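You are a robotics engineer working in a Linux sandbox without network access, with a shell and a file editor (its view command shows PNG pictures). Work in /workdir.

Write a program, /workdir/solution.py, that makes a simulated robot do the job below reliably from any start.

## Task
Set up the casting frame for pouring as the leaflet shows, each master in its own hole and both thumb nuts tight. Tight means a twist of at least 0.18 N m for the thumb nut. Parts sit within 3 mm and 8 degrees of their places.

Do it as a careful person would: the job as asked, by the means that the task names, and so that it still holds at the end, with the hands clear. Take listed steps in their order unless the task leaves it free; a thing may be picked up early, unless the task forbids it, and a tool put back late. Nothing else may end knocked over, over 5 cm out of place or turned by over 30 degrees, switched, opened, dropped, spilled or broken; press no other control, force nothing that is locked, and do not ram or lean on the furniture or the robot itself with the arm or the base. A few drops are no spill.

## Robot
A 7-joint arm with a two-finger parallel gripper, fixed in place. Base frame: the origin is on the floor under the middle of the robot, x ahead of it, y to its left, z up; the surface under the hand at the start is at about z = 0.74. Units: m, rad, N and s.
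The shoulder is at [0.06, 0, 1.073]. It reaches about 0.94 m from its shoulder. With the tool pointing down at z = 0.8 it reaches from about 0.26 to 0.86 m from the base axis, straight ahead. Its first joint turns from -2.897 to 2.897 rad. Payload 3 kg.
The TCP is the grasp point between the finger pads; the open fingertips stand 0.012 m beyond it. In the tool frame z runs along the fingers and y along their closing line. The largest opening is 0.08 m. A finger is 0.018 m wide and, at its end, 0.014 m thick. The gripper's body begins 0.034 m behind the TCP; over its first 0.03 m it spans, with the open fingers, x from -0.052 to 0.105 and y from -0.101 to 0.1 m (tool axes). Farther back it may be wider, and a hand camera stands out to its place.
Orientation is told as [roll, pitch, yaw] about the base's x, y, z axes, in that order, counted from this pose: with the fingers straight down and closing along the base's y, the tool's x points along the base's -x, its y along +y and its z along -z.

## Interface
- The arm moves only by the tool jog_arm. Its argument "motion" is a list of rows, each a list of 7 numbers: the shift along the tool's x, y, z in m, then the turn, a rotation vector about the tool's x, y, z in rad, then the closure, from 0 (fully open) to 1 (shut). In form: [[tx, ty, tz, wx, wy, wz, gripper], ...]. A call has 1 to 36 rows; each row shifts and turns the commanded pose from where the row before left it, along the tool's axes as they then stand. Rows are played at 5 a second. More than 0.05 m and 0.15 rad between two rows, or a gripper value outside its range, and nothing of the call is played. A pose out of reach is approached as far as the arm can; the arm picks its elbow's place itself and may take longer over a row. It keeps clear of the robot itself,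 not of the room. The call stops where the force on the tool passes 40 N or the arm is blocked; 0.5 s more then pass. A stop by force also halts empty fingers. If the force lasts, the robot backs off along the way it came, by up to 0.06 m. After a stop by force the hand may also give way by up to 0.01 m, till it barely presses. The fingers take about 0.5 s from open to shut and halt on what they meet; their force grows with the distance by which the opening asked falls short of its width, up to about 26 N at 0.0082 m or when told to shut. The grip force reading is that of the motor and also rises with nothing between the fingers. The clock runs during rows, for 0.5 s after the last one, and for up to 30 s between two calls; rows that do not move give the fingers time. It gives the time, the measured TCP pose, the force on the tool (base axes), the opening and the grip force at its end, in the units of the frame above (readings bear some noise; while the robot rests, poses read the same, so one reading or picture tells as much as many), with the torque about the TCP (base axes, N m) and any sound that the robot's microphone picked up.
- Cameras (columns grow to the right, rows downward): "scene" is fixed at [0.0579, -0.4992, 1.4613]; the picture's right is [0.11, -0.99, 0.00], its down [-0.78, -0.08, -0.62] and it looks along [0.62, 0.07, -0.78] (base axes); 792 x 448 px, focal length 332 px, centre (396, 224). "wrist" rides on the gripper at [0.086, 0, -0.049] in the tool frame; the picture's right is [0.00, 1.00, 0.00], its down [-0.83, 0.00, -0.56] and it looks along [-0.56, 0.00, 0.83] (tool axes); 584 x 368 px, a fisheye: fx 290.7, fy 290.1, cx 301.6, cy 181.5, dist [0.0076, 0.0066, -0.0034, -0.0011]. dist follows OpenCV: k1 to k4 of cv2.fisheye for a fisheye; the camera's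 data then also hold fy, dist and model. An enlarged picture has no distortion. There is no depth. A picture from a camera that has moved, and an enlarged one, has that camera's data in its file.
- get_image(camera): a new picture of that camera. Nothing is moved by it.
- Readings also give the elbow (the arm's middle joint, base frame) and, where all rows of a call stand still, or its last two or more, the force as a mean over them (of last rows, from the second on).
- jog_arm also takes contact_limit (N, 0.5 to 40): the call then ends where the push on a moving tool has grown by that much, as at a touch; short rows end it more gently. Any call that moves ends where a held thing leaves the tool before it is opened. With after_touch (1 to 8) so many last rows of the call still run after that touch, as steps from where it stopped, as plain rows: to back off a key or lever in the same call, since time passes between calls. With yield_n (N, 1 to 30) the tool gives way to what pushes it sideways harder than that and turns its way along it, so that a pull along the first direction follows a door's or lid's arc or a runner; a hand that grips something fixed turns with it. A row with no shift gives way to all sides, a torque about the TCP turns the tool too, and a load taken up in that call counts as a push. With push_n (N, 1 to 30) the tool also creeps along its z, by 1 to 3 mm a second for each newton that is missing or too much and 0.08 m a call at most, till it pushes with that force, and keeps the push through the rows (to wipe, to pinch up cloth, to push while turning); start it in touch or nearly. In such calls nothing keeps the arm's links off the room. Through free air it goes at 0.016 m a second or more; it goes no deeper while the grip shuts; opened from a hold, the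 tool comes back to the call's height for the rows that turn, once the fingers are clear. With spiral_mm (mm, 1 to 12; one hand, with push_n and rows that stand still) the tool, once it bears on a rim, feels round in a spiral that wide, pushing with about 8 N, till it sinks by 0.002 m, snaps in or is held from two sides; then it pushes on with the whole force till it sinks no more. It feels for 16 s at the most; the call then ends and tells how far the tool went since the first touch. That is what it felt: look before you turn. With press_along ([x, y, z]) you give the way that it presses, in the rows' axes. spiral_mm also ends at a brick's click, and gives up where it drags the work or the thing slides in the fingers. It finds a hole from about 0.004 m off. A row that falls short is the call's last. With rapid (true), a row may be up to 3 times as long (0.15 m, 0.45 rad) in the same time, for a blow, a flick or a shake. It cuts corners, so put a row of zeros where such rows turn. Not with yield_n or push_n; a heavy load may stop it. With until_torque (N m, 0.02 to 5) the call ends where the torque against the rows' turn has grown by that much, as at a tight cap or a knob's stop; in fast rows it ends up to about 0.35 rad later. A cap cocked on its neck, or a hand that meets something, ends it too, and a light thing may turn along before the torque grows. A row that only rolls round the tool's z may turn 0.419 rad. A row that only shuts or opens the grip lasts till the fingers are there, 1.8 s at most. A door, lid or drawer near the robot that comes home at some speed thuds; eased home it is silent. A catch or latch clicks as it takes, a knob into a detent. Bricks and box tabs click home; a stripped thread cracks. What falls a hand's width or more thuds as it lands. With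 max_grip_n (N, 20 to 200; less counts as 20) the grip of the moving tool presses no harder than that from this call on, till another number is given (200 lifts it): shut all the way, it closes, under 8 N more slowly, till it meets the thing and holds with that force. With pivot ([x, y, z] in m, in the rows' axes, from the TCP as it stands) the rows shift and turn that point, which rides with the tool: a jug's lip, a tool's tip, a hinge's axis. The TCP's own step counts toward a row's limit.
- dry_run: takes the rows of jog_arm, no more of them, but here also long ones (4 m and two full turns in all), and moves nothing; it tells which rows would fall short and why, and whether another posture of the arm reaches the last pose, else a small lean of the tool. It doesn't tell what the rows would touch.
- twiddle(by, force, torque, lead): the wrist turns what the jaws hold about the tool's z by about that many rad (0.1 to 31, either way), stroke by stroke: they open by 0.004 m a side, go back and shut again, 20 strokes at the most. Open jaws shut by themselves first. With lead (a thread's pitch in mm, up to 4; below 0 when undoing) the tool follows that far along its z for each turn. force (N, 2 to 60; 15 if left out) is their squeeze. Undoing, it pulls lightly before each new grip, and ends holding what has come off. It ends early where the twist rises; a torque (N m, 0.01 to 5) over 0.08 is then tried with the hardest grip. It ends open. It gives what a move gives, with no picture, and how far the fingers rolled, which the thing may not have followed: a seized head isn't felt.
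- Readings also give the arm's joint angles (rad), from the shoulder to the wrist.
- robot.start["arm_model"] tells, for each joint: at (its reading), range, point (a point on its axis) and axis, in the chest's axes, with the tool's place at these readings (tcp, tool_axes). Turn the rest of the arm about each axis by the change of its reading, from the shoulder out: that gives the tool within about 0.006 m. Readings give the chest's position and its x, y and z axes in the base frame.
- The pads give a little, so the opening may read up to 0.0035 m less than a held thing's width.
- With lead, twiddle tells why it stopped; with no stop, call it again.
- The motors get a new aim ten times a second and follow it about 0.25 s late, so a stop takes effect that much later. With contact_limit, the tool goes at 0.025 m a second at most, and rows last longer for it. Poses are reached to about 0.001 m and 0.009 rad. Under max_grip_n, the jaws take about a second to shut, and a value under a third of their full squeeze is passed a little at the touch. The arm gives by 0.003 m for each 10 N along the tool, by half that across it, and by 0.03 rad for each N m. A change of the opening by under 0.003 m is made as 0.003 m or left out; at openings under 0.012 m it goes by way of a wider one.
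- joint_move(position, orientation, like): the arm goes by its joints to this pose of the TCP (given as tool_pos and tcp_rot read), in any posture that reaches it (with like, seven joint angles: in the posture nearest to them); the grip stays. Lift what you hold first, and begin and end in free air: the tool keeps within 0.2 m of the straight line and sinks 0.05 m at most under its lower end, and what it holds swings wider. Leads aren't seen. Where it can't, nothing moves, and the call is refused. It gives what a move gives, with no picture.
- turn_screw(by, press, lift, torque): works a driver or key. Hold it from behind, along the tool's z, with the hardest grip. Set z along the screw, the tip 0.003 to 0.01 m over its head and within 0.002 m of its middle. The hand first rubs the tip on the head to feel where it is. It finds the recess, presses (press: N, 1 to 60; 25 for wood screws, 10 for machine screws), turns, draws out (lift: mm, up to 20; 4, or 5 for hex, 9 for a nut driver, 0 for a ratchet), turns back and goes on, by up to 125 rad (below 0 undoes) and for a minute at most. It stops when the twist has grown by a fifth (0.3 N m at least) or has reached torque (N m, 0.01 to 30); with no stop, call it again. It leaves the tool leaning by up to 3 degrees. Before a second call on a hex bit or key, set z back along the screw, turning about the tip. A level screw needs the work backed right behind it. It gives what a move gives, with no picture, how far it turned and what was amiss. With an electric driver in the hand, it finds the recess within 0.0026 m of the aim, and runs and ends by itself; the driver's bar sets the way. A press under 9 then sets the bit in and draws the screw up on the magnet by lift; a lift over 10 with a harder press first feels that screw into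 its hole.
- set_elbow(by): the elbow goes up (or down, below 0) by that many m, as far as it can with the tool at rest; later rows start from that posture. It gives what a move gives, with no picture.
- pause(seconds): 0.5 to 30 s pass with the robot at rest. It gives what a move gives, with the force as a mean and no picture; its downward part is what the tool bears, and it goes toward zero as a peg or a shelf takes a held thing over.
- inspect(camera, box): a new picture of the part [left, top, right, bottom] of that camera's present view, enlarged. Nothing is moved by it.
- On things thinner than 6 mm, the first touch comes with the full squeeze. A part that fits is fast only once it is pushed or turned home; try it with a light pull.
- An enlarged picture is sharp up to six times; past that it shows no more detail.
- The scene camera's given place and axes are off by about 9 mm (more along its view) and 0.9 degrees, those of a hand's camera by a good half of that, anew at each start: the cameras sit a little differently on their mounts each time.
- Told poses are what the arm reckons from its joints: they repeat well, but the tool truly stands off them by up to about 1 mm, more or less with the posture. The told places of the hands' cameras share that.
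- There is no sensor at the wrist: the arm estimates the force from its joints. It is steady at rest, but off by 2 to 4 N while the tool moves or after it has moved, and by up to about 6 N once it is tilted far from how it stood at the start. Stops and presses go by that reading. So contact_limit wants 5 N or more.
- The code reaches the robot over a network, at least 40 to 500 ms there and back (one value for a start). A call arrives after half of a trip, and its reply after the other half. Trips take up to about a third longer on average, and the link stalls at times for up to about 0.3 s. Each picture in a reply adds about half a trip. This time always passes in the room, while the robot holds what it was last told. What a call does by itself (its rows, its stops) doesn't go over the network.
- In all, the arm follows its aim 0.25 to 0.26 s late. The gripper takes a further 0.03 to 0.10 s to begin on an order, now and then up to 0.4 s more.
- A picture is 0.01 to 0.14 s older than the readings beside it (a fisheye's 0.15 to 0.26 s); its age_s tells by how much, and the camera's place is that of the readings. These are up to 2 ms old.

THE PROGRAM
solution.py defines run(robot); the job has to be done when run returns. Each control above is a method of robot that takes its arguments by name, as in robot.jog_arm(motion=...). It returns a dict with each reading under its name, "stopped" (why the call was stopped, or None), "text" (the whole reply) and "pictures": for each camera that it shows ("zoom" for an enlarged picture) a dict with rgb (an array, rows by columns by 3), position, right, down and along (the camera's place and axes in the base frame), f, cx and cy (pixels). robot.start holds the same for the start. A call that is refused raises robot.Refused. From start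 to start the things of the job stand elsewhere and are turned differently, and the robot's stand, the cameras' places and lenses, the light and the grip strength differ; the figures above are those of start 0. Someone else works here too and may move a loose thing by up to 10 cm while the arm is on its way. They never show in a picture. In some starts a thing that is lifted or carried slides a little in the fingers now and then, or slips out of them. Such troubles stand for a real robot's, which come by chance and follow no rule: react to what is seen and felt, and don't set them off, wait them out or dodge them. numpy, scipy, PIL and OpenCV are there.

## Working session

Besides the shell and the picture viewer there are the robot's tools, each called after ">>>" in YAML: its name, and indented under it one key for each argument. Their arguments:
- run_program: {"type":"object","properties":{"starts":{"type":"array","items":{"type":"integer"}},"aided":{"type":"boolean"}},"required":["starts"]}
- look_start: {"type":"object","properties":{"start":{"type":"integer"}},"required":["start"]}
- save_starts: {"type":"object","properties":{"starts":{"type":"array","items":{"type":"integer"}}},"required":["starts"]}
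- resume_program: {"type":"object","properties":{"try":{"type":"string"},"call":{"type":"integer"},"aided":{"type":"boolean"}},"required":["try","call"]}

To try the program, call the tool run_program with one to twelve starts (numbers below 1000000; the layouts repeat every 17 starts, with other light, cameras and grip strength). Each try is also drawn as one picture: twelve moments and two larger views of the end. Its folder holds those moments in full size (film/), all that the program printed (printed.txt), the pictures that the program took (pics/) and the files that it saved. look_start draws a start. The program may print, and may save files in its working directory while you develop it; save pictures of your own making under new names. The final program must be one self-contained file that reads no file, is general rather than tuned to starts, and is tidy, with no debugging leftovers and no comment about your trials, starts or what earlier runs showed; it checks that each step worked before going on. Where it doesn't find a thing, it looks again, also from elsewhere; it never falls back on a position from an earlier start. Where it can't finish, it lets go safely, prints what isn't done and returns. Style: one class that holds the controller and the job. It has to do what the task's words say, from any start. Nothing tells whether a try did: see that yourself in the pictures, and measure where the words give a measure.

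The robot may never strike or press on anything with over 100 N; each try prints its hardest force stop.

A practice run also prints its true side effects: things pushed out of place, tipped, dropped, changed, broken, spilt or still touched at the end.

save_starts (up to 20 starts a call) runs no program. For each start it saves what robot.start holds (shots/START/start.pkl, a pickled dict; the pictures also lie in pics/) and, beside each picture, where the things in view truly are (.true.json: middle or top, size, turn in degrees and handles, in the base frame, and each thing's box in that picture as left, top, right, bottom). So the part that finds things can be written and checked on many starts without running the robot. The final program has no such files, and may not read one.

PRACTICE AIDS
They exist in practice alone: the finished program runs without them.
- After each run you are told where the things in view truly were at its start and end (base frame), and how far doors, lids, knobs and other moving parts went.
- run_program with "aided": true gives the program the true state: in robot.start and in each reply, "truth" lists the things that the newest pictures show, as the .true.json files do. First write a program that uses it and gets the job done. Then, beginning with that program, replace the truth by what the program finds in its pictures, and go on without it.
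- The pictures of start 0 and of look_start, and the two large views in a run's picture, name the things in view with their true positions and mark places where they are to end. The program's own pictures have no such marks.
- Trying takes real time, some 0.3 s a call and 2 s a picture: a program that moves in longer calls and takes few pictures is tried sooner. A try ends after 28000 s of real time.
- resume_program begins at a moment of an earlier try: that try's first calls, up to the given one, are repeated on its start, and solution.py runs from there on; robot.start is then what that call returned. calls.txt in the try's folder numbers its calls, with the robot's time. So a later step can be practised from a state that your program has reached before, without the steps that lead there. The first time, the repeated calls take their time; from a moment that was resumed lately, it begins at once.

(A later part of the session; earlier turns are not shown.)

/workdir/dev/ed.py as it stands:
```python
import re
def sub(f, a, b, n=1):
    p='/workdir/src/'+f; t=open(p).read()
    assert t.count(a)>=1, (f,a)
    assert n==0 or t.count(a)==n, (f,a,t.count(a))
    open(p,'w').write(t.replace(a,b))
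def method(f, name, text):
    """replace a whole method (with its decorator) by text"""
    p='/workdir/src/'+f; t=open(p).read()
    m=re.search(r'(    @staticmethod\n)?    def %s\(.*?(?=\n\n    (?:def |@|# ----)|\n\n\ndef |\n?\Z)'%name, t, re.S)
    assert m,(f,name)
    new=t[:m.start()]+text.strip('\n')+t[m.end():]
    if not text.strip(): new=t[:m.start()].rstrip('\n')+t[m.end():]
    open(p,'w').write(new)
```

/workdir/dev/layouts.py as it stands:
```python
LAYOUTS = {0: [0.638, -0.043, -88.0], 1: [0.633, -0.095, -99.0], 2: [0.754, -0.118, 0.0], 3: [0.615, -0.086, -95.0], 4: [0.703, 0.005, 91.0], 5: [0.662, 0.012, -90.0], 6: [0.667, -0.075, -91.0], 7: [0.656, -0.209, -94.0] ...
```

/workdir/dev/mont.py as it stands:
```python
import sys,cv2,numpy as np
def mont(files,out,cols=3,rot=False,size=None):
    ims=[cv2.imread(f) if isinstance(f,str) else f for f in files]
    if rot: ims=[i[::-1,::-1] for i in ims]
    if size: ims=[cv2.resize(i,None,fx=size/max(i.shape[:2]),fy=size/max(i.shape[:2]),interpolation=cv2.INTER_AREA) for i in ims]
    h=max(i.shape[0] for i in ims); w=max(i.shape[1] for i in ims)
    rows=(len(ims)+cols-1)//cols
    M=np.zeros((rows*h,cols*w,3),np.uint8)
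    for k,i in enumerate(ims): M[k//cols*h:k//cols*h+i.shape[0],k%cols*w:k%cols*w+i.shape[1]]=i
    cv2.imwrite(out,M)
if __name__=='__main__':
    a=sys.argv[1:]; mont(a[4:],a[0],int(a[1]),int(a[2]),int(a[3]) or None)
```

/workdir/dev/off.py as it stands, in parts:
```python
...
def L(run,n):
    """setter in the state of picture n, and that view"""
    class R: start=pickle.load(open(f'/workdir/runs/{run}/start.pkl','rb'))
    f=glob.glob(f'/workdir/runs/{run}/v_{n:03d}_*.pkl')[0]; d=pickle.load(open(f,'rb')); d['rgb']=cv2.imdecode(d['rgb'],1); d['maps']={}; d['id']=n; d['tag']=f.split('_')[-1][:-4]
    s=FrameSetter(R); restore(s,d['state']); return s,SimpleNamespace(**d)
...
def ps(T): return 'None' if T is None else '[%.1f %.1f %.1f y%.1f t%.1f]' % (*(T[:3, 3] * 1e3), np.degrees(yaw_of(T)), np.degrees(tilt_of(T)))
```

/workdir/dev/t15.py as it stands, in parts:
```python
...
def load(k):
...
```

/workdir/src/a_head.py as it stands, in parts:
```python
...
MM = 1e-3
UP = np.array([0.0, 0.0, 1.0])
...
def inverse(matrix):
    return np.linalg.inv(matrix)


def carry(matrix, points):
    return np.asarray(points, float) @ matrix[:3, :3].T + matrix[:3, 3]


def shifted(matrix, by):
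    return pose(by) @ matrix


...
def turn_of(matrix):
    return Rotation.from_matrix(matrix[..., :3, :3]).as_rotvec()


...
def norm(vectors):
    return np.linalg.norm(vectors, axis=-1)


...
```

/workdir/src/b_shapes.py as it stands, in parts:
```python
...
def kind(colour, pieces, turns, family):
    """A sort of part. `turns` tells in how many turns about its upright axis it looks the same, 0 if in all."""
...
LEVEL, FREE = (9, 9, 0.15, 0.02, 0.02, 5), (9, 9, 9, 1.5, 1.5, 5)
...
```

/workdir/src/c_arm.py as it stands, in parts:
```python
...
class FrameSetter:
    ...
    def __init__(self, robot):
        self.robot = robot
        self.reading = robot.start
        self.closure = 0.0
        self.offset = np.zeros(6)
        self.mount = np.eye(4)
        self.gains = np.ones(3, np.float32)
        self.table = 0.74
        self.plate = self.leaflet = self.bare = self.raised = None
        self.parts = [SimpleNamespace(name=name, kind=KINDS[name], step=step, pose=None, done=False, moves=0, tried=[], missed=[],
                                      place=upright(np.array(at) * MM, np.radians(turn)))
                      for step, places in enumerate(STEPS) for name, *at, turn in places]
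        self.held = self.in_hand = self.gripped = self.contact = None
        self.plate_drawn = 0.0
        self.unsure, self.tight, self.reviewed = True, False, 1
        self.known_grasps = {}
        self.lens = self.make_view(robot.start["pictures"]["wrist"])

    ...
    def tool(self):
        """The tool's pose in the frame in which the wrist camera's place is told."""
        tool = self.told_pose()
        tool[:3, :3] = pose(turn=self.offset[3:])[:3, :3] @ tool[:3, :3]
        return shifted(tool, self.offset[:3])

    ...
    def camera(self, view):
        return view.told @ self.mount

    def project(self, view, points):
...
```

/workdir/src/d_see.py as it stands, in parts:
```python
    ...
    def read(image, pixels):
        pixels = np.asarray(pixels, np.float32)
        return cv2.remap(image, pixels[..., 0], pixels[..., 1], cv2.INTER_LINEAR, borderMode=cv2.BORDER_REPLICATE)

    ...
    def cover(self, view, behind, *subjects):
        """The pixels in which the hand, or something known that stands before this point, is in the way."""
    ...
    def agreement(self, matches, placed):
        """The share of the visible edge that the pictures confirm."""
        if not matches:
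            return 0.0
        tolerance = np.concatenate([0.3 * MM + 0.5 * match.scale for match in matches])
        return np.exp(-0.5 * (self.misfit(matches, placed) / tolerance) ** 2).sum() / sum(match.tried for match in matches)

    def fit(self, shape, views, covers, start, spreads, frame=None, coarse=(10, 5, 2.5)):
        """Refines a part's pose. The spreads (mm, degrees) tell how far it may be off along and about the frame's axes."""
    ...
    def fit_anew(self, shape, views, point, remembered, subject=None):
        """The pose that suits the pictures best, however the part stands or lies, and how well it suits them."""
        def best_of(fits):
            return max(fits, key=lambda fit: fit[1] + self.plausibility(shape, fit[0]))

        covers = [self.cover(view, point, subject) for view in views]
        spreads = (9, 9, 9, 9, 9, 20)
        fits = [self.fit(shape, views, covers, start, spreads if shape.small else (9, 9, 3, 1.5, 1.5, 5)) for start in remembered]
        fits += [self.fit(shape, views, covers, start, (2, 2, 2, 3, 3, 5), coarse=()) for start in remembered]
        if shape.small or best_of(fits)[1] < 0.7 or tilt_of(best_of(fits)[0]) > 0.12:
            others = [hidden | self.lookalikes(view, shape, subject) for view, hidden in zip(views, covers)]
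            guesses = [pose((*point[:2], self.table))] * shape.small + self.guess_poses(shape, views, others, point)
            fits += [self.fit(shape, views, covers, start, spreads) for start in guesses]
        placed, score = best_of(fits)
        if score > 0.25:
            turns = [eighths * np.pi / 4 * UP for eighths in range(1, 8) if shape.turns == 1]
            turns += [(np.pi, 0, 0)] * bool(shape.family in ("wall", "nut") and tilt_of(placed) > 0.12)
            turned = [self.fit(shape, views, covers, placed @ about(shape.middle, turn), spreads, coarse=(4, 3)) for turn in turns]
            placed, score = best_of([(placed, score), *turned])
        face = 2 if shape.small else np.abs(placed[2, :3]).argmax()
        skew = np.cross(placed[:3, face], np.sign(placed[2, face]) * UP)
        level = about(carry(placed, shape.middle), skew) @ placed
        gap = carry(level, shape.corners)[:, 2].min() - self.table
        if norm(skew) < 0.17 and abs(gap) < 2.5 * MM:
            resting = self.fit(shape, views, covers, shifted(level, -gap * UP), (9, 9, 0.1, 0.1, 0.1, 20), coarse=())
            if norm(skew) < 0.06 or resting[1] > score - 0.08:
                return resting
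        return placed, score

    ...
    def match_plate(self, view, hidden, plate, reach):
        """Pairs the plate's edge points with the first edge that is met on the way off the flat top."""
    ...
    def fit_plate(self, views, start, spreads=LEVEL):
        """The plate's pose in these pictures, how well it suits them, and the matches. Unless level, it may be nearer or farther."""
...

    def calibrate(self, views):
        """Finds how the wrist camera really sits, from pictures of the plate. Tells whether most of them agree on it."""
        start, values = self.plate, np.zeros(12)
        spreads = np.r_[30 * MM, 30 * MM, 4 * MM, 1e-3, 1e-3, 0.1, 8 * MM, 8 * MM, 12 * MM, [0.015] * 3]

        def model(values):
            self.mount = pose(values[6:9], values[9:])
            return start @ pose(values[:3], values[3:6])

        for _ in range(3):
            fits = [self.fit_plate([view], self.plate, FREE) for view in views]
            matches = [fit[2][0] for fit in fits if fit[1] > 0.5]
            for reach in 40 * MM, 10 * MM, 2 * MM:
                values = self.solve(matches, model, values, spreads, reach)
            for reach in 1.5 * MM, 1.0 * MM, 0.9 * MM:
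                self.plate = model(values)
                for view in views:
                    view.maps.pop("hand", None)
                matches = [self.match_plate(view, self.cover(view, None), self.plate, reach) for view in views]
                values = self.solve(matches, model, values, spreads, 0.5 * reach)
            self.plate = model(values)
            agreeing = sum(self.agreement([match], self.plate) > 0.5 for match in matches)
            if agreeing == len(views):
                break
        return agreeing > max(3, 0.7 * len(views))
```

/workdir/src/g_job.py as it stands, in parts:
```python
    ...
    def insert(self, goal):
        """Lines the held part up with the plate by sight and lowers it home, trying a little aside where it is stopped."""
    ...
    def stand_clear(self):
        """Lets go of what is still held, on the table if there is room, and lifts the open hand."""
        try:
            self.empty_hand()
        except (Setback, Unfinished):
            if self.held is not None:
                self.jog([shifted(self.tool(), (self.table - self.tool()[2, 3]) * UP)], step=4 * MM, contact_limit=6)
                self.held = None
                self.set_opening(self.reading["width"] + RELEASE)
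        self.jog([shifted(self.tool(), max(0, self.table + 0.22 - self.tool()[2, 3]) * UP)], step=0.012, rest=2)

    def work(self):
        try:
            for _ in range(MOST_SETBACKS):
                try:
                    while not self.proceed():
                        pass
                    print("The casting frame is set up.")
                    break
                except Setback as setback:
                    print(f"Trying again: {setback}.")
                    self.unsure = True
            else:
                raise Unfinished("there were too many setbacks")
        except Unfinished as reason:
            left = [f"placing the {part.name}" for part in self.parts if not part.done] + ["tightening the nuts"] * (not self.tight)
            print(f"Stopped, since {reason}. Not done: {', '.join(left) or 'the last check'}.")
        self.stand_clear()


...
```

```bash
cd /workdir; cat dev/t66.py; cat dev/off.py; cat dev/harness.py; cat dev/x_see.py; cut -c1-220 runs/026_start353/log.txt | head -120
```

```text
from off import *
run='026_start353'
s,_=L(run,11); views=[L(run,i)[1] for i in range(3,11)]
for v in views:
    m=s.match_plate(v,s.cover(v,None),s.plate,0.9e-3); p,a,_=s.fit_plate([v],s.plate,FREE); print(v.id,'%.2f'%s.agreement([m],s.plate),'free %.2f'%a,ps(p),turn_of(inverse(s.plate)@p)*1e3)
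ims=[]
for n0,k in (24,1),(27,5):
    s,_=L(run,n0); vs=[L(run,i)[1] for i in range(n0,n0+3)]; p=s.parts[k]
    pt=carry(p.pose,p.kind.middle)
    pl,sc=s.fit_anew(p.kind,vs,pt,[p.pose],p); print(p.name,ps(p.pose),ps(pl),sc)
    for v in vs:
        q,a=s.fit(p.kind,[v],[s.cover(v,pt,p)],pl,(3,3,3,.5,.5,3),coarse=(3,)); print('   single',ps(q),a)
        ims.append(draw(s,v,p.kind,pl))
mont(ims,'../m.png',3,False,584)
import os; os.environ['OPENBLAS_NUM_THREADS']='1'
import glob,pickle,time,sys
exec(compile(''.join(open(f).read() for f in sorted(glob.glob('/workdir/src/*.py'))),'core','exec'),globals())
np.set_printoptions(precision=2,suppress=True,linewidth=180)
def V(run,tag):
    out=[]
    for f in sorted(glob.glob(f'/workdir/runs/{run}/v_*_{tag}.pkl')):
        d=pickle.load(open(f,'rb')); d['rgb']=cv2.imdecode(d['rgb'],1); d['maps']={}; d['file']=f; out.append(SimpleNamespace(**d))
    return out
def S(run):
    class R: start=pickle.load(open(f'/workdir/runs/{run}/start.pkl','rb'))
    s=FrameSetter(R); s.balance(V(run,'survey')); s.truth=pickle.load(open(f'/workdir/runs/{run}/truth.pkl','rb')); return s
def tpose(t): return upright((*t['centre'][:2],t['foot_top_z'][0]),np.radians(t['yaw']))
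def cal(run):
    s=S(run); s.plate=tpose([t for t in s.truth if 'plate' in t['name']][0]); s.true_plate=s.plate; s.ok=s.calibrate(V(run,'plate')); return s
def kindname(t):
    n=t['name']; return 'cone' if 'cone' in n else n.replace(' master','')
def draw(s,v,shape,T,col=(0,255,255),im=None):
    im=np.ascontiguousarray(v.rgb[...,::-1]) if im is None else im
    for q in s.outline(v,shape.pieces if hasattr(shape,'pieces') else shape,T)[2]: cv2.circle(im,tuple(map(int,np.round(q*4))),3,col,-1,shift=2)
    return im
from mont import mont
def restore(s,d):
    for k,v in d.items():
        if k not in('parts','held','n'): setattr(s,k,v)
    for p,q in zip(s.parts,d['parts']): vars(p).update(q)
    s.held=None if d['held'] is None else s.parts[d['held']]
def L(run,n):
    """setter in the state of picture n, and that view"""
    class R: start=pickle.load(open(f'/workdir/runs/{run}/start.pkl','rb'))
    f=glob.glob(f'/workdir/runs/{run}/v_{n:03d}_*.pkl')[0]; d=pickle.load(open(f,'rb')); d['rgb']=cv2.imdecode(d['rgb'],1); d['maps']={}; d['id']=n; d['tag']=f.split('_')[-1][:-4]
    s=FrameSetter(R); restore(s,d['state']); return s,SimpleNamespace(**d)
def ST(run,name):
    class R: start=pickle.load(open(f'/workdir/runs/{run}/start.pkl','rb'))
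    s=FrameSetter(R); restore(s,pickle.load(open(sorted(glob.glob(f'/workdir/runs/{run}/state_{name}*.pkl'))[0],'rb'))); return s
def ps(T): return 'None' if T is None else '[%.1f %.1f %.1f y%.1f t%.1f]' % (*(T[:3, 3] * 1e3), np.degrees(yaw_of(T)), np.degrees(tilt_of(T)))


import pickle, time, sys, traceback, functools
LOG = open('log.txt', 'w'); DEPTH = [0]; COUNT = [0]; T0 = time.time()
np.set_printoptions(precision=1, suppress=True, linewidth=200)
def ps(T): return 'None' if T is None else '[%.1f %.1f %.1f y%.1f t%.1f]' % (*(T[:3, 3] * 1e3), np.degrees(yaw_of(T)), np.degrees(tilt_of(T)))
def log(s, *a): print('%6.1f #%d' % (s.reading.get('time_s', 0), s.robot.n), ' ' * DEPTH[0], *a, file=LOG, flush=True)
def state(s): return dict(mount=s.mount, gains=s.gains, table=s.table, plate=s.plate, leaflet=s.leaflet, offset=s.offset.copy(), closure=s.closure, in_hand=s.in_hand,
    held=None if s.held is None else [p is s.held for p in s.parts].index(True), parts=[{k: v for k, v in vars(p).items() if k != 'kind'} for p in s.parts], n=s.robot.n,
    gripped=s.gripped, contact=s.contact, plate_drawn=s.plate_drawn, unsure=s.unsure, tight=s.tight, reviewed=s.reviewed)
class Proxy:
    def __init__(self, r): self.r = r; self.n = 0; self.start = r.start; self.Refused = r.Refused; self.truth = {}
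    def __getattr__(self, k):
        def f(**kw):
            self.n += 1; out = getattr(self.r, k)(**kw); self.truth = out.get('truth', self.truth)
            if out.get('stopped') or 'until_torque' in kw or k in ('twiddle', 'set_elbow', 'joint_move') or out.get('sound') or 'sound' in out.get('text', ''):
                print('%6.1f #%d' % (out.get('time_s', 0), self.n), '      !', k, (out.get('stopped') or '')[:60], ' '.join(l for l in out['text'].split('\n') if l.split(':')[0] in ('fingers rolled', 'force', 'wrist_torque', 'width') or 'sound' in l or 'heard' in l or (k == 'joint_move' and 'joint' in l)), file=LOG, flush=True)
            return out
        return f
class Dev(FrameSetter):
    def snap(self, *a):
        v = super().snap(*a); COUNT[0] += 1; f = sys._getframe(1); tag = f.f_code.co_name
        while tag in ('look_from', 'close_ups', 'wrapped', '<listcomp>'): f = f.f_back; tag = f.f_code.co_name
        d = dict(vars(v)); d['maps'] = {}; d['rgb'] = cv2.imencode('.png', v.rgb)[1]; d['state'] = state(self); d['truth'] = self.robot.truth
        pickle.dump(d, open(f'v_{COUNT[0]:03d}_{tag.replace("_", "")}.pkl', 'wb')); v.id = COUNT[0]; return v
def wrap_method(name, show):
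    base = getattr(FrameSetter, name)
    def wrapped(s, *a, **k):
        if name in ('advance', 'empty_hand', 'plan_placing', 'tighten_nuts', 'review'): pickle.dump({**state(s), 'bare': s.bare, 'raised': s.raised}, open(f'state_{s.robot.n:04d}_{name}.pkl', 'wb'))
        if name in ('tighten_nuts', 'review', 'stand_clear'): log(s, '=====', name)
        if name in ('advance', 'twist_nut') and time.time() - T0 > BUDGET: raise Unfinished('the time for this trial is up')
        if name == 'advance': log(s, '=====', a[0].name, 'move', a[0].moves, [p is a[0] for p in s.parts].index(True), 'real %.0f' % (time.time() - T0))
        try: r = base(s, *a, **k)
        except Setback as e:
            if not getattr(e, 'seen', 0): log(s, 'SETBACK in', name, e); e.seen = 1
            raise
        t = show(s, r, *a, **k)
        if t is not None: log(s, name, t)
        return r
    setattr(Dev, name, wrapped)
def rel(s, p):
    if p.pose is None: return 'None'
    return ps(inverse(s.nearest_twin(p.kind, s.plate @ p.place, p.pose)) @ p.pose)
def grasp_text(g): return 'at %s pitch %.0f w %.1f' % (g.tool[:3, 3] * 1e3, np.degrees(np.arccos(min(1, -g.tool[2, 2]))), g.width * 1e3)
def hand_text(s): return '%s %s' % (s.in_hand[:3, 3] * 1e3, np.degrees(turn_of(FINGERS_DOWN @ s.in_hand)))
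def truth_text(s, p):
    c = carry(p.pose, p.kind.middle); T = [t for t in s.robot.truth or [] if p.name in t['name'].replace('locating', '')]
    if not T: return ''
    t = min(T, key=lambda t: norm(np.array(t['centre']) - c))
    return ' TRUE d%s tilt %s vs %.0f' % ((np.array(t['centre']) - c) @ s.tool()[:3, :3] * 1e3, t['tilt'], np.degrees(tilt_of(p.pose)))
def nut_truth(s): return ' TRUE ' + str([(t['name'][:5], t['foot_top_z'][0], t['tilt'], t['yaw']) for t in s.robot.truth or [] if t['name'] in ('thumb nut', 'clamp bar', 'casting plate')])
def final_truth(s): return ' '.join('%s %s' % (p.name, rel(s, p)) for p in s.parts if p.done and p.step > 1)
caller = lambda: sys._getframe(3).f_code.co_name
SHOW = dict(
    advance=lambda *a: None, tighten_nuts=lambda *a: None, review=lambda s, r: [p.name for p in s.parts if not p.done and p.step < s.reviewed + 1], stand_clear=lambda s, r: final_truth(s), empty_hand=lambda s, r, *a: '', rake=lambda s, r, t, p, *o: '%s pull %s force %s' % (ps(t @ FINGERS_DOWN), p * 1e3, s.reading['force']),
    drag=lambda s, r, t, route: '%s by %s force %s' % (ps(t @ FINGERS_DOWN), route[-1] * 1e3, s.reading['force']), calibrate=lambda s, r, v: '%s n%d mount %s %s plate %s' % (r, len(v), s.mount[:3, 3] * 1e3, turn_of(s.mount) * 1e3, ps(s.plate)),
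    spot_parts=lambda s, r, v, least: 'v%d missing %s tilted %s' % (v[0].id, [p.name for p in s.parts if p.pose is None], [p.name + ps(p.pose) for p in s.parts if p.pose is not None and tilt_of(p.pose) > .12]),
    fit_anew=lambda s, r, sh, v, *a: None if caller() == 'spot_parts' else 'v%d %s %.2f' % (v[0].id, ps(r[0]), r[1]),
    fit=lambda s, r, sh, v, c, st, *a, **k: 'v%d %.2f moved %s' % (v[0].id, r[1], ps(inverse(st) @ r[0])) if caller() in ('pick', 'measure_held', 'track_plate', 'review', 'sight_nut') else None,
    fit_plate=lambda s, r, v, st, *a: 'v%d %.2f moved %s' % (v[0].id, r[1], ps(inverse(st) @ r[0])) if caller() == 'track_plate' else None,
    is_home=lambda s, r, p: '%s %s' % (r, rel(s, p)) if norm((s.plate @ p.place - p.pose)[:3, 3]) < .05 else None,
    plan_placing=lambda s, r, *a: r and '%s goal %s' % (grasp_text(r[0]), ps(r[1])), plan_parking=lambda s, r, p, *a: '%s %s' % (p.name, r and '%s goal %s' % (grasp_text(r[0]), ps(r[1]))),
    pick=lambda s, r, p, g: 'width %.1f force %s %s' % (s.reading['width'] * 1e3, s.reading['force'], hand_text(s)),
    measure_held=lambda s, r: hand_text(s) + truth_text(s, s.held),
    lower=lambda s, r, g, *a: '%s miss %s' % (r, (s.tool() - g)[:3, 3] * 1e3),
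    insert=lambda s, r, g: rel(s, s.held), set_down=lambda s, r, g, **k: '', twist_nut=lambda s, r: r, sight_nut=lambda s, r, p: rel(s, p) + nut_truth(s), change_posture=lambda s, r, g: '',
    travel=lambda s, r, g: None if norm((s.tool() - g)[:3, 3]) < .003 else 'miss %s %s' % ((s.tool() - g)[:3, 3] * 1e3, s.reading['joint angles']),
    rise=lambda s, r, b: None if s.held is None else '%.1f' % (b * 1e3))
for name, show in SHOW.items():
    if hasattr(FrameSetter, name): wrap_method(name, show)
def restore(s, d):
    for k, v in d.items():
        if k not in ('parts', 'held', 'n'): setattr(s, k, v)
    for p, q in zip(s.parts, d['parts']): vars(p).update(q)
    s.held = None if d['held'] is None else s.parts[d['held']]
def run(robot):
    pickle.dump(dict(robot.start), open('start.pkl', 'wb'))
    s = Dev(Proxy(robot))
    try: main(s)
    except Exception: traceback.print_exc(file=LOG); LOG.flush(); raise
    pickle.dump({**state(s), 'bare': s.bare, 'raised': s.raised}, open('state_end.pkl', 'wb')); log(s, 'END real %.0f' % (time.time() - T0))
def main(s): s.work()
MOST_SETBACKS, MOST_MOVES = 7, 9
BUDGET = 3000

def main(s):
    T = s.robot.start['truth']; s.empty_hand(); s.survey()
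    def err(p):
        if p.pose is None: return 999
        c = carry(p.pose, p.kind.middle); ts = [t for t in s.all_truth if p.name in t['name'].replace('locating', '')]
        if not ts: return -1
        return min(norm(np.array(t['centre']) - c) for t in ts) * 1e3
    s.all_truth = T
    print('mount', s.mount[:3, 3] * 1e3, turn_of(s.mount) * 1e3, 'table %.1f' % (s.table * 1e3), 'gains', s.gains * 100, 'leaflet', s.leaflet is not None)
    print('survey', ' '.join('%s:%.0f' % (p.name[:4], err(p)) for p in s.parts))
    g = np.random.default_rng(int(abs(s.mount[0, 3]) * 1e7)); out = []
    scores = []; plain = s.fit_anew
    def fit_anew(*a): r = plain(*a); scores.append(r[1]); return r
    s.fit_anew = fit_anew
    for k in [g.choice([0, 4]), *g.choice([1, 2, 3, 5, 6, 7], 2, replace=False), g.choice([8, 9, 10, 11]), 12, g.choice([13, 14])]:
        p = s.parts[k]
        if p.pose is None: continue
        try: s.locate(p); out.append('%s:%.1f/%.2f/t%.0f' % (p.name[:4], err(p), scores[-1], np.degrees(tilt_of(p.pose))))
        except Setback as e: out.append('%s:LOST(%s)' % (p.name, scores[-1:]))
    print('locate', ' '.join(out))
   1.5 #2  empty_hand 
  37.5 #22  calibrate True n8 mount [2.7 1.1 4.4] [1.3 0.9 0.1] plate [677.1 -21.0 737.5 y1.0 t0.0]
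  65.0 #42  fit_plate v18 0.70 moved [-0.8 -0.5 -0.0 y0.0 t0.0]
  65.0 #42  spot_parts v11 missing [] tilted ['cone[418.1 -141.2 766.1 y7.8 t172.4]']
 102.3 #48  fit_anew v21 [418.1 -141.8 737.6 y6.2 t0.0] 0.78
 114.2 #54  fit_anew v24 [776.7 -150.9 737.8 y-148.9 t0.1] 0.50
 124.0 #60  fit_anew v27 [691.6 -144.2 737.9 y-5.7 t0.0] 0.66
 135.8 #66  fit_anew v30 [714.6 266.9 745.1 y86.0 t1.5] 0.82
 141.0 #67  travel miss [-0.7  0.1 -3.7] [-0.138, 1.096, -0.527, 0.948, 0.429, 1.136, 0.723]
 148.5 #72  fit_anew v33 [806.8 -390.9 737.7 y48.5 t0.0] 0.78
 159.7 #78  fit_anew v36 [525.9 -150.1 738.0 y13.3 t0.0] 0.82
 159.7 #78  END real 301
```

```bash
cd /workdir/dev; time python3 t66.py; ls ../runs/026_start353 | head -70; cat ../runs/026_start353/printed.txt | head -40
```

```text
3 0.66 free 0.76 [676.4 -21.4 738.0 y0.9 t0.1] [-1.89  2.01 -2.03]
4 0.76 free 0.82 [677.3 -20.7 737.5 y1.0 t0.1] [-2.18  0.89 -0.55]
5 0.74 free 0.80 [677.4 -21.1 737.7 y1.0 t0.2] [ 4.12  0.52 -0.19]
6 0.68 free 0.74 [676.9 -22.9 735.6 y1.0 t0.2] [ 2.4  -2.55 -0.26]
7 0.84 free 0.84 [677.0 -21.1 737.9 y1.0 t0.1] [-2.18 -1.13 -0.75]
8 0.80 free 0.85 [677.3 -20.8 737.8 y1.0 t0.2] [ 2.76 -1.72 -0.44]
9 0.75 free 0.80 [676.8 -21.0 737.5 y0.9 t0.4] [-7.1  -2.48 -1.96]
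10 0.77 free 0.78 [677.1 -21.1 737.6 y1.0 t0.3] [-5.03 -0.34 -0.11]
mushroom [776.0 -151.2 737.5 y-152.8 t0.0] [776.7 -150.9 737.8 y-148.9 t0.1] 0.4990945306533877
   single [777.3 -149.7 736.7 y-153.6 t0.8] 0.9083076749473333
   single [778.4 -151.1 737.7 y-148.8 t0.7] 0.8678083475972356
   single [777.3 -151.4 738.0 y-151.6 t0.9] 0.8977902099578581
rabbit [691.0 -144.8 737.5 y-2.0 t0.0] [691.6 -144.2 737.9 y-5.7 t0.0] 0.657468760676189
   single [691.7 -144.7 739.0 y-4.7 t0.0] 0.9637636828688984
   single [692.1 -144.5 738.4 y-5.3 t0.2] 0.9586696616805249
   single [691.6 -144.0 738.3 y-5.2 t0.1] 0.9729916338217952
calls.txt
film
film.png
log.txt
pics
printed.txt
solution.py
start.pkl
state_0000_empty_hand.pkl
state_end.pkl
v_001_findplate.pkl
v_002_findplate.pkl
v_003_findplate.pkl
v_004_findplate.pkl
v_005_findplate.pkl
v_006_findplate.pkl
v_007_findplate.pkl
v_008_findplate.pkl
v_009_findplate.pkl
v_010_findplate.pkl
v_011_survey.pkl
v_012_survey.pkl
v_013_survey.pkl
v_014_survey.pkl
v_015_survey.pkl
v_016_survey.pkl
v_017_survey.pkl
v_018_survey.pkl
v_019_survey.pkl
v_020_survey.pkl
v_021_locate.pkl
v_022_locate.pkl
v_023_locate.pkl
v_024_locate.pkl
v_025_locate.pkl
v_026_locate.pkl
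v_027_locate.pkl
v_028_locate.pkl
v_029_locate.pkl
v_030_locate.pkl
v_031_locate.pkl
v_032_locate.pkl
v_033_locate.pkl
v_034_locate.pkl
v_035_locate.pkl
v_036_locate.pkl
v_037_locate.pkl
v_038_locate.pkl
mount [2.7 1.1 4.4] [1.3 0.9 0.1] table 737.5 gains [ 98.4 100.   99.2] leaflet True
survey cone:3 mush:4 peng:3 pawn:3 cone:3 rabb:5 owl:3 cat:5 long:2 long:2 shor:3 shor:3 clam:4 thum:3 thum:3
locate cone:2.8/0.78/t0 mushroom:LOST([np.float64(0.4990945306533877)]) rabb:4.2/0.66/t0 long:2.1/0.82/t2 clam:3.5/0.78/t0 thum:2.5/0.82/t0
real	0m10.846s
user	0m9.924s
sys	0m0.384s
```

```bash
cd /workdir; grep -H "calibrate True" runs/0[12]*/log.txt | sed 's/runs\///; s/\/log.txt:.*n\([0-9]\) mount/ n\1/' | tail -70; python3 - <<'E'
import glob,json
zs=set()
for f in glob.glob('/workdir/shots/*/pics/*scene.true.json')+glob.glob('/workdir/shots/*/*.true.json'):
    try: d=json.load(open(f))
    except Exception as e: continue
    ts=d if isinstance(d,list) else d.get('things',d)
    for t in ts:
        if isinstance(t,dict) and 'plate' in t.get('name',''): zs.add(tuple(t['foot_top_z']))
print(zs)
E
```

```text
013_start0 n6 [ 5.4 -3.5 -1.3] [-7.9 -1.1  1.7] plate [638.4 -42.9 739.8 y-87.9 t0.0]
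013_start3 n6 [-0.7  0.7  5.3] [-2.4  1.5 -2.3] plate [614.2 -87.2 739.6 y-95.0 t0.0]
015_start0 n6 [ 5.6 -3.6 -1.2] [-8.  -1.6  3.5] plate [638.4 -42.9 739.7 y-88.0 t0.0]
015_start3 n6 [-0.6  0.9  5.2] [-2.   1.5 -2. ] plate [614.3 -87.2 739.7 y-95.0 t0.0]
016_start0 n6 [ 5.5 -3.8 -0.8] [-8.1 -0.6 -0. ] plate [638.5 -42.9 739.2 y-87.8 t0.0]
016_start1 n6 [-0.1 -3.6  0.3] [-1.5  0.2  4.5] plate [632.7 -96.0 739.5 y-99.0 t0.0]
016_start2 n5 [0.8 2.5 3.5] [-5.  -1.2  6.8] plate [754.6 -118.0 739.9 y0.1 t0.0]
016_start3 n6 [-1.5  0.9  5. ] [-2.3  4.6 -8.9] plate [614.3 -87.2 739.9 y-94.6 t0.0]
017_start2 n7 [1.7 2.3 3.4] [-6.2 -3.9  3.6] plate [754.6 -117.8 740.2 y0.2 t0.0]
017_start7 n8 [ -2.5  -1.8 -10.2] [-5.3  3.7 -2.5] plate [656.8 -209.7 740.1 y-94.2 t0.0]
018_start5 n8 [2.2 2.6 3.1] [5.1 5.3 2.6] plate [661.7 12.2 740.3 y-89.5 t0.0]
018_start8 n8 [-1.2  5.1  2.1] [ 3.  -4.5 -1.5] plate [532.4 499.5 739.7 y-42.4 t0.0]
019_start5 n8 [2.3 2.3 3.2] [4.2 5.1 2.9] plate [661.8 12.2 740.2 y-89.6 t0.0]
019_start8 n8 [-1.   5.1  2.2] [ 2.7 -5.  -1.7] plate [532.5 499.4 739.7 y-42.4 t0.0]
020_start200 n8 [0.7 2.9 2.6] [-2.4 -3.7 15.7] plate [677.6 -19.8 739.1 y1.0 t0.0]
020_start201 n8 [ 1.1  6.9 -5.8] [-2.2  7.5  5.8] plate [668.7 -35.1 739.5 y-89.1 t0.0]
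020_start202 n8 [-0.8 -3.1 -7. ] [-2.4  2.6 -3.6] plate [624.7 -64.3 738.7 y-8.8 t0.0]
020_start203 n8 [-0.1  0.6  2. ] [1.5 1.4 4.9] plate [463.6 540.1 739.0 y-38.4 t0.0]
021_start5 n8 [2.2 1.9 3.3] [2.6 5.4 3.5] plate [661.8 12.2 740.2 y-89.6 t0.0]
021_start9 n8 [-6.7  0.8  1.5] [ 1.2 -1.4 12.6] plate [699.8 -127.6 738.6 y-85.5 t0.0]
023_start12 n8 [ 6.8  1.6 -3.9] [-5.2  0.1 -4.9] plate [643.3 -7.0 735.6 y-82.0 t0.0]
023_start3 n8 [-0.7  1.1  5.2] [-1.4  1.6  2.3] plate [614.2 -87.1 739.9 y-95.2 t0.0]
024_start301 n8 [ 2.1 -1.1 -5.7] [ -3.7   1.3 -10.4] plate [646.0 -8.4 739.4 y-82.1 t0.0]
024_start304 n8 [0.5 2.2 0.6] [ 8.6 -1.5  0.5] plate [624.1 -63.3 739.7 y-8.7 t0.0]
024_start306 n8 [ 2.6  2.6 -4.4] [ 6.2 -5.   3.8] plate [636.4 -43.1 739.7 y-87.7 t0.0]
024_start316 n8 [ 7.3 -0.7  2.7] [-0.4  3.2 -1.1] plate [659.6 13.9 739.2 y-90.0 t0.0]
025_start340 n8 [-0.7 -3.2  6.6] [-2.3 -7.5 -3.6] plate [637.7 -42.4 739.6 y-87.6 t0.0]
025_start341 n8 [ 0.5 -2.8 -2.3] [-7.7 -3.4 -7.2] plate [631.8 -94.4 739.4 y-99.1 t0.0]
025_start342 n7 [  5.    2.1 -13.5] [ 0.1 -2.8 -1.4] plate [754.2 -117.8 740.6 y0.3 t0.0]
025_start343 n8 [-3.4  1.4  4.2] [2.5 8.2 6.2] plate [615.7 -87.2 739.8 y-95.3 t0.0]
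025_start344 n8 [ 0.8 -3.7 -0.4] [2.2 3.5 1.2] plate [701.9 4.7 739.1 y90.9 t0.0]
025_start345 n8 [-3.2  0.4 -9.6] [-5.2 -4.3  4. ] plate [662.2 12.3 739.8 y-89.7 t0.0]
025_start346 n8 [ 2.4 -1.5  1.1] [  7.7 -10.5   0.4] plate [668.1 -74.8 740.0 y-90.8 t0.0]
025_start347 n8 [-4.  -1.3 -7.7] [ 2.4  3.3 -1.8] plate [656.6 -207.8 739.5 y-94.1 t0.0]
025_start348 n8 [-1.6 -1.9 -4.1] [ -8.1  -1.3 -12.5] plate [532.9 498.6 739.5 y-42.4 t0.0]
025_start349 n8 [-2.3 -2.7  2.8] [ 8.6 10.3  0.2] plate [701.0 -129.5 740.5 y-85.6 t0.0]
025_start350 n8 [5.5 1.4 6.5] [-2.4  2.7 -3.3] plate [661.2 14.6 740.0 y-90.1 t0.0]
025_start351 n8 [ 1.6  4.9 -3.7] [-5.9 -6.  -6. ] plate [649.5 169.9 739.4 y-92.6 t0.0]
026_start352 n8 [-2.5  1.4 -2.1] [ 1.4 13.8 -1. ] plate [645.6 -7.3 739.8 y-82.1 t0.0]
026_start353 n8 [2.7 1.1 4.4] [1.3 0.9 0.1] plate [677.1 -21.0 737.5 y1.0 t0.0]
026_start354 n8 [-5.   0.6 11. ] [ 7.6 -9.5 -2.1] plate [669.0 -35.2 739.7 y-89.1 t0.0]
026_start355 n8 [-0.8  2.1  9.9] [-1.2 -5.  -4.3] plate [625.2 -63.1 739.5 y-8.7 t0.0]
026_start356 n8 [ 1.8 -1.5 -3.1] [ 6.  -6.4 -4.5] plate [463.0 539.7 739.9 y-38.4 t0.0]
026_start358 n8 [-1.8  6.2 -0.5] [  1.1   5.6 -15.1] plate [632.4 -95.6 739.8 y-99.1 t0.0]
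026_start359 n7 [ -3.   -3.3 -14.9] [-9.8  1.  -1.5] plate [755.5 -117.1 739.8 y0.2 t0.0]
026_start364 n8 [-0.1 -3.5  1.2] [3.8 1.7 4.7] plate [656.4 -208.1 739.7 y-94.2 t0.0]
026_start365 n7 [-0.4 -3.4  6.8] [13.8  3.3  1.1] plate [532.4 501.3 740.6 y-42.4 t0.0]
026_start370 n8 [-0.8  3.2  0.7] [-3.  -4.1  3.2] plate [676.4 -20.1 739.3 y1.0 t0.0]
026_start371 n8 [ 3.8 -3.2 -2.6] [-5.9 -4.6 -5. ] plate [669.4 -35.4 739.6 y-88.9 t0.0]
026_start373 n8 [ 2.5 -1.8  2. ] [-0.5 -4.3  6.3] plate [464.4 540.5 740.3 y-38.4 t0.0]
{(0.74, 0.847)}
```

```bash
cd /workdir/dev; cat > t67.py <<'E'
from off import *
import sys
for run in sys.argv[1:]:
    fs=sorted(glob.glob(f'/workdir/runs/{run}/v_*_findplate.pkl')); ids=[int(os.path.basename(f)[2:5]) for f in fs]
    s,_=L(run,ids[-1]+1); views=[v for v in (L(run,i)[1] for i in ids) if v.dist is None]
    print(run, ps(s.plate), s.mount[:3,3]*1e3, turn_of(s.mount)*1e3)
    for v in views:
        m=s.match_plate(v,s.cover(v,None),s.plate,0.9e-3); p,a,_=s.fit_plate([v],s.plate,FREE)
        d=inverse(s.plate)@p
        print('  ',v.id,'%.2f'%s.agreement([m],s.plate),'free %.2f'%a,(p-s.plate)[:3,3]*1e3,turn_of(d)*1e3,'tool',np.round(v.tool[:3,3],3), 'f',v.focal)
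E
python3 t67.py 023_start12 026_start353 021_start9 026_start370; sed -n 1,30p ../runs/026_start353/calls.txt | cut -c1-200
```

```text
023_start12 [643.3 -7.0 735.6 y-82.0 t0.0] [ 6.75  1.63 -3.86] [-5.2   0.06 -4.89]
   3 0.34 free 0.72 [ 6.78  0.97 -6.53] [-10.76   3.32   1.92] tool [ 0.55 -0.01  0.92] f [513.4 513.4]
   4 0.39 free 0.77 [ 1.52  2.15 -5.81] [-8.21  1.57  1.71] tool [ 0.66 -0.03  0.94] f [516. 516.]
   5 0.18 free 0.79 [ 3.65 -2.26 -6.91] [-16.45  11.2   -1.87] tool [0.64 0.02 0.94] f [516. 516.]
   6 0.42 free 0.69 [ 1.96  0.03 -6.88] [-11.54 -13.08  -7.28] tool [0.59 0.15 0.94] f [350.3 350.3]
   7 0.39 free 0.81 [ 0.16  0.51 -6.14] [-1.23 -6.94 -0.46] tool [ 0.63 -0.02  0.94] f [518.7 518.7]
   8 0.31 free 0.80 [ 1.51 -4.18 -5.96] [1.85 1.97 0.31] tool [ 0.62 -0.01  0.94] f [513.4 513.4]
   9 0.36 free 0.71 [-0.53  0.75 -6.01] [ 3.02 -6.5  -0.04] tool [ 0.64 -0.06  0.94] f [515.6 515.6]
   10 0.44 free 0.70 [ 2.69  0.47 -7.08] [-5.84 -5.34 -1.42] tool [ 0.58 -0.18  0.94] f [379. 379.]
026_start353 [677.1 -21.0 737.5 y1.0 t0.0] [2.68 1.14 4.43] [1.28 0.86 0.13]
   3 0.66 free 0.76 [-0.74 -0.47  0.42] [-1.89  2.01 -2.03] tool [ 0.58 -0.02  0.92] f [515.6 515.6]
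   4 0.76 free 0.82 [ 0.12  0.3  -0.02] [-2.18  0.89 -0.55] tool [ 0.69 -0.04  0.94] f [516.2 516.2]
   5 0.74 free 0.80 [ 0.3  -0.18  0.12] [ 4.12  0.52 -0.19] tool [0.67 0.01 0.94] f [515.6 515.6]
   6 0.68 free 0.74 [-0.23 -1.95 -1.91] [ 2.4  -2.55 -0.26] tool [0.63 0.15 0.94] f [215.8 215.8]
   7 0.84 free 0.84 [-0.11 -0.12  0.35] [-2.18 -1.13 -0.75] tool [ 0.67 -0.03  0.94] f [513.4 513.4]
   8 0.80 free 0.85 [0.16 0.2  0.29] [ 2.76 -1.72 -0.44] tool [ 0.66 -0.01  0.94] f [516.5 516.5]
   9 0.75 free 0.80 [-0.31 -0.05 -0.06] [-7.1  -2.48 -1.96] tool [ 0.67 -0.07  0.94] f [516. 516.]
   10 0.77 free 0.78 [-0.05 -0.16  0.03] [-5.03 -0.34 -0.11] tool [ 0.61 -0.2   0.94] f [382.5 382.5]
021_start9 [699.8 -127.6 738.6 y-85.5 t0.0] [-6.67  0.84  1.49] [ 1.23 -1.42 12.63]
   3 0.76 free 0.78 [ 0.39  0.03 -0.61] [-0.36 -0.61 -0.04] tool [ 0.61 -0.11  0.92] f [516. 516.]
   4 0.78 free 0.79 [0.03 0.2  0.45] [-0.32 -0.83 -0.96] tool [ 0.72 -0.14  0.94] f [516.2 516.2]
   5 0.77 free 0.80 [-0.16 -0.1   0.19] [-9.23  1.48 -0.68] tool [ 0.7  -0.09  0.94] f [516. 516.]
   6 0.64 free 0.72 [ 0.17 -2.92 -4.01] [-7.26 -8.45 -2.64] tool [0.68 0.07 0.94] f [217.4 217.4]
   7 0.81 free 0.82 [-0.09  0.02  0.31] [-1.16  0.3  -0.63] tool [ 0.69 -0.13  0.94] f [516.8 516.8]
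   8 0.82 free 0.83 [-0.12  0.01  0.3 ] [-6.31  0.03 -0.2 ] tool [ 0.69 -0.11  0.94] f [514. 514.]
   9 0.72 free 0.77 [ 0.14 -0.22  0.1 ] [-2.44 -0.72  0.15] tool [ 0.69 -0.17  0.94] f [516.5 516.5]
   10 0.69 free 0.71 [-0.63 -0.47  0.8 ] [-3.01 -4.28 -0.16] tool [ 0.61 -0.29  0.94] f [385.1 385.1]
026_start370 [676.4 -20.1 739.3 y1.0 t0.0] [-0.83  3.19  0.75] [-3.03 -4.08  3.23]
   3 0.75 free 0.78 [-0.06  0.17  0.29] [ 1.    1.98 -0.81] tool [ 0.58 -0.02  0.92] f [516.5 516.5]
   4 0.85 free 0.86 [-0.04 -0.08  0.09] [-1.2  -1.63  0.08] tool [ 0.69 -0.04  0.94] f [514. 514.]
   5 0.82 free 0.83 [-0.02  0.15  0.08] [ 5.3  -1.74  0.68] tool [0.67 0.02 0.94] f [516. 516.]
   6 0.68 free 0.75 [-0.04 -1.13 -2.32] [ 1.06 -1.61  1.56] tool [0.62 0.15 0.94] f [216.4 216.4]
   7 0.84 free 0.85 [-0.12 -0.05  0.2 ] [ 0.4  -2.59 -0.53] tool [ 0.66 -0.03  0.94] f [515.6 515.6]
   8 0.87 free 0.87 [0.   0.01 0.1 ] [ 1.67 -3.87 -0.46] tool [ 0.66 -0.01  0.94] f [516. 516.]
   9 0.81 free 0.83 [ 0.01 -0.07 -0.17] [-5.13 -2.47 -0.85] tool [ 0.67 -0.07  0.94] f [513.4 513.4]
   10 0.78 free 0.79 [-0.11 -0.29  0.33] [-6.18 -1.24  0.03] tool [ 0.61 -0.19  0.94] f [379.7 379.7]
1 0.8 s jog_arm
2 1.5 s jog_arm
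3 3.7 s jog_arm
4 3.7 s get_image
5 5.7 s jog_arm
6 5.8 s get_image
7 11.5 s jog_arm
8 11.6 s inspect
9 14.8 s jog_arm
10 14.9 s inspect
11 17.9 s jog_arm
12 18.0 s inspect
13 22.4 s jog_arm
14 22.4 s inspect
15 24.7 s jog_arm
16 24.7 s inspect
17 29.8 s jog_arm
18 29.8 s inspect
19 33.0 s jog_arm
20 33.1 s inspect
21 37.5 s jog_arm
22 37.6 s inspect
23 46.2 s jog_arm
24 46.3 s get_image
25 48.3 s jog_arm
26 48.3 s get_image
27 50.3 s jog_arm
28 50.4 s get_image
29 52.4 s jog_arm
30 52.4 s get_image
```

```bash
cd /workdir/dev; cat > t68.py <<'E'
from off import *
import sys,inspect,re
from multiprocessing import Pool
src=open('/workdir/src/d_see.py').read()
body=src[src.index('    def calibrate'):]
def variant(z):
    g=dict(globals()); exec('class X(FrameSetter):\n'+body.replace('30 * MM, 4 * MM, 1e-3','30 * MM, %g * MM, 1e-3'%z),g); return g['X'].calibrate
def job(run):
    fs=sorted(glob.glob(f'/workdir/runs/{run}/v_*_findplate.pkl')); ids=[int(os.path.basename(f)[2:5]) for f in fs]
    out=[run]
    locs=[int(os.path.basename(f)[2:5]) for f in sorted(glob.glob(f'/workdir/runs/{run}/v_*_locate.pkl'))][:18]
    for z in 4,0.1,0.01:
        views=[v for v in (L(run,i)[1] for i in ids) if v.dist is None]
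        s,_=L(run,views[0].id)
        ok=variant(z)(s,views); mount,table=s.mount,s.plate[2,3]
        sc=[]
        for n0 in locs[::3]:
            if n0+2 not in locs: continue
            s2,_=L(run,n0); vs=[L(run,i)[1] for i in range(n0,n0+3)]
            dz=table-s2.table; s2.mount=mount; s2.table=table; s2.plate=s.plate
            for p in s2.parts:
                if p.pose is not None: p.pose=shifted(p.pose,dz*UP)
            cam=s2.camera(vs[1]); 
            def off(p):
                if p.pose is None: return 9
                return sum(norm(s2.project(v,carry(p.pose,p.kind.middle))-np.array(v.rgb.shape[1::-1])/2) for v in vs)
            p=min([p for p in s2.parts if p.pose is not None],key=off); pt=carry(p.pose,p.kind.middle)
            pl,a=s2.fit(p.kind,vs,[s2.cover(v,pt,p) for v in vs],p.pose,(9,9,3,1.5,1.5,10)); sc.append('%s %.2f'%(p.name[:4],a))
        out.append('   z%.2f %s %.1f %s %s | %s'%(z,ok,table*1e3,mount[:3,3]*1e3,turn_of(mount)*1e3,' '.join(sc)))
    return '\n'.join(out)
with Pool(4) as P:
    for r in P.imap(job,sys.argv[1:]): print(r,flush=True)
E
nproc; time python3 t68.py 026_start353 026_start370 026_start365 025_start344 025_start349 025_start342 026_start352 026_start373
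```

```text
2
026_start353
   z4.00 True 737.5 [2.68 1.14 4.43] [1.28 0.86 0.13] | cone 0.79 mush 0.78 rabb 0.91 long 0.82 clam 0.90 thum 0.87
   z0.10 True 739.9 [2.71 2.28 2.29] [2.72 0.7  0.7 ] | cone 0.75 mush 0.79 rabb 0.87 long 0.77 clam 0.92 thum 0.81
   z0.01 True 740.0 [2.7  2.26 2.25] [2.57 0.8  0.53] | cone 0.74 mush 0.78 rabb 0.87 long 0.78 clam 0.92 thum 0.80
026_start370
   z4.00 True 739.3 [-0.83  3.19  0.75] [-3.03 -4.08  3.23] | cone 0.95 peng 0.95 owl 0.94 long 0.87 clam 0.96 thum 0.91
   z0.10 True 740.0 [-0.76  3.9   0.13] [-1.26 -4.33  3.27] | cone 0.93 peng 0.95 owl 0.94 long 0.86 clam 0.96 thum 0.89
   z0.01 True 740.0 [-0.78  4.01  0.06] [-0.87 -4.24  3.35] | cone 0.93 peng 0.94 owl 0.94 long 0.87 clam 0.96 thum 0.89
026_start365
   z4.00 True 740.6 [-0.37 -3.45  6.77] [13.83  3.33  1.06] | cone 0.90 owl 0.90 rabb 0.94 long 0.91 clam 0.93 thum 0.92
   z0.10 True 740.0 [-0.41 -3.77  7.27] [13.29  3.39  1.23] | cone 0.90 owl 0.89 rabb 0.94 long 0.91 clam 0.92 thum 0.93
   z0.01 True 740.0 [-0.38 -3.66  7.27] [13.76  3.32  1.16] | cone 0.90 owl 0.89 rabb 0.94 long 0.90 clam 0.93 thum 0.94
025_start344
   z4.00 True 739.1 [ 0.75 -3.73 -0.43] [2.18 3.53 1.18] | cone 0.43 pawn 0.93 mush 0.83 shor 0.94 clam 0.92 thum 0.90
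   z0.10 True 740.0 [ 0.77 -3.35 -1.28] [2.6  3.44 1.52] | cone 0.44 pawn 0.93 mush 0.83 shor 0.95 clam 0.94 thum 0.87
   z0.01 True 740.0 [ 0.77 -3.3  -1.26] [2.77 3.45 1.44] | cone 0.43 pawn 0.94 mush 0.84 shor 0.95 clam 0.94 thum 0.87
025_start349
   z4.00 True 740.5 [-2.25 -2.68  2.75] [ 8.63 10.28  0.22] | cone 0.34 cat 0.92 owl 0.89 shor 0.96 clam 0.90 thum 0.91
   z0.10 True 740.0 [-2.17 -3.18  3.14] [7.43 9.96 0.35] | cone 0.35 cat 0.91 owl 0.89 shor 0.95 clam 0.90 thum 0.91
   z0.01 True 740.0 [-2.2  -3.33  3.17] [ 6.92 10.1   0.5 ] | cone 0.36 cat 0.91 owl 0.89 shor 0.95 clam 0.89 thum 0.91
025_start342
   z4.00 True 740.6 [  4.97   2.07 -13.53] [ 0.08 -2.81 -1.43] | cone 0.89 mush 0.82 owl 0.79 shor 0.93 clam 0.91 thum 0.85
   z0.10 True 740.0 [  5.08   1.44 -13.07] [-1.31 -3.31 -0.57] | cone 0.89 mush 0.85 owl 0.80 shor 0.93 clam 0.91 thum 0.86
   z0.01 True 740.0 [  5.1    1.54 -13.08] [-0.94 -3.3  -0.75] | cone 0.89 mush 0.85 owl 0.80 shor 0.93 clam 0.92 thum 0.85
026_start352
   z4.00 True 739.8 [-2.52  1.42 -2.14] [ 1.43 13.8  -0.96] | cone 0.90 owl 0.94 mush 0.86 long 0.86 clam 0.97 thum 0.89
   z0.10 True 740.0 [-2.54  1.54 -2.31] [ 1.67 13.88 -1.02] | cone 0.89 owl 0.94 mush 0.86 long 0.87 clam 0.97 thum 0.89
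   z0.01 True 740.0 [-2.5   1.57 -2.35] [ 1.72 13.72 -1.02] | cone 0.89 owl 0.94 mush 0.86 long 0.87 clam 0.97 thum 0.88
026_start373
   z4.00 True 740.3 [ 2.48 -1.76  1.95] [-0.46 -4.28  6.31] | cone 0.94 owl 0.88 peng 0.87 shor 0.95 clam 0.80 thum 0.79
   z0.10 True 740.0 [ 2.5  -1.77  2.21] [-0.16 -4.33  5.99] | cone 0.95 owl 0.87 peng 0.87 shor 0.94 clam 0.80 thum 0.79
   z0.01 True 740.0 [ 2.5  -1.93  2.23] [-0.75 -4.36  6.22] | cone 0.95 owl 0.87 peng 0.87 shor 0.95 clam 0.80 thum 0.80
real	1m10.108s
user	2m16.013s
sys	0m0.717s
```

```bash
cd /workdir; cp -r src bak/c11_0; python3 - <<'E'
import sys; sys.path.insert(0,'/workdir/dev')
from ed import *
sub('d_see.py','''            if norm(skew) < 0.06 or resting[1] > score - 0.08:
                return resting
''','''            if norm(skew) < 0.06 or resting[1] > score - 0.08:
                return resting[0], max(resting[1], score)
''')
sub('d_see.py','30 * MM, 30 * MM, 4 * MM, 1e-3','30 * MM, 30 * MM, MM, 1e-3')
sub('g_job.py','''        except (Setback, Unfinished):
            if self.held''','''        except (Unfinished, *self.troubles):
            if self.held''')
sub('g_job.py','''                except Setback as setback:
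                    print(f"Trying again: {setback}.")
''','''                except self.troubles as trouble:
                    print(f"Trying again: {trouble}.")
''')
sub('c_arm.py','''        self.reading = robot.start
''','''        self.reading = robot.start
        self.troubles = Setback, robot.Refused, ValueError, IndexError
''')
E
python3 - <<'E'
import re,glob
s=''.join(open(f).read() for f in sorted(glob.glob('/workdir/src/*.py')))
for n in set(re.findall(r'\b[A-Z][A-Z_]{2,}\b',s)):
    if len(re.findall(r'\b'+n+r'\b',s))<2: print('const',n)
for n in set(re.findall(r'def (\w+)',s)):
    if len(re.findall(r'\b'+n+r'\b',s))<2: print('def',n)
print(max(map(len,s.split('\n'))), sum(len(l)>130 for l in s.split('\n')))
E
sed -i 's/class R: start=/class R: Refused=KeyboardInterrupt; start=/' dev/off.py; grep -n "class R" dev/*.py | head -20; python3 -m pyflakes --version; ./build.sh dev; cat dev/layouts.py | head -30
```

```text
const TM_CCORR
const ZXZ
const MORPH_OPEN
const FRONT
const BORDER_CONSTANT
const ZYX
const BORDER_REPLICATE
const INTER_LINEAR
const MORPH_ELLIPSE
def on_level
def __init__
151 34
dev/off.py:11:    class R: Refused=KeyboardInterrupt; start=pickle.load(open(f'/workdir/runs/{run}/start.pkl','rb'))
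dev/off.py:30:    class R: Refused=KeyboardInterrupt; start=pickle.load(open(f'/workdir/runs/{run}/start.pkl','rb'))
dev/off.py:34:    class R: Refused=KeyboardInterrupt; start=pickle.load(open(f'/workdir/runs/{run}/start.pkl','rb'))
dev/t14.py:3:    class R: start=pickle.load(open(f'/workdir/runs/{run}/start.pkl','rb'))
dev/t15.py:4:    class R: start=pickle.load(open(f'../shots/{k}/start.pkl','rb'))
1963 solution.py
LAYOUTS = {0: [0.638, -0.043, -88.0], 1: [0.633, -0.095, -99.0], 2: [0.754, -0.118, 0.0], 3: [0.615, -0.086, -95.0], 4: [0.703, 0.005, 91.0], 5: [0.662, 0.012, -90.0], 6: [0.667, -0.075, -91.0], 7: [0.656, -0.209, -94.0], 8: [0.532, 0.5, -42.0], 9: [0.7, -0.129, -86.0], 10: [0.66, 0.015, -90.0], 11: [0.65, 0.17, -93.0], 12: [0.646, -0.008, -82.0], 13: [0.676, -0.02, 1.0], 14: [0.67, -0.035, -89.0], 15: [0.625, -0.065, -9.0], 16: [0.464, 0.54, -38.0]}
python3.13: No module named pyflakes
```

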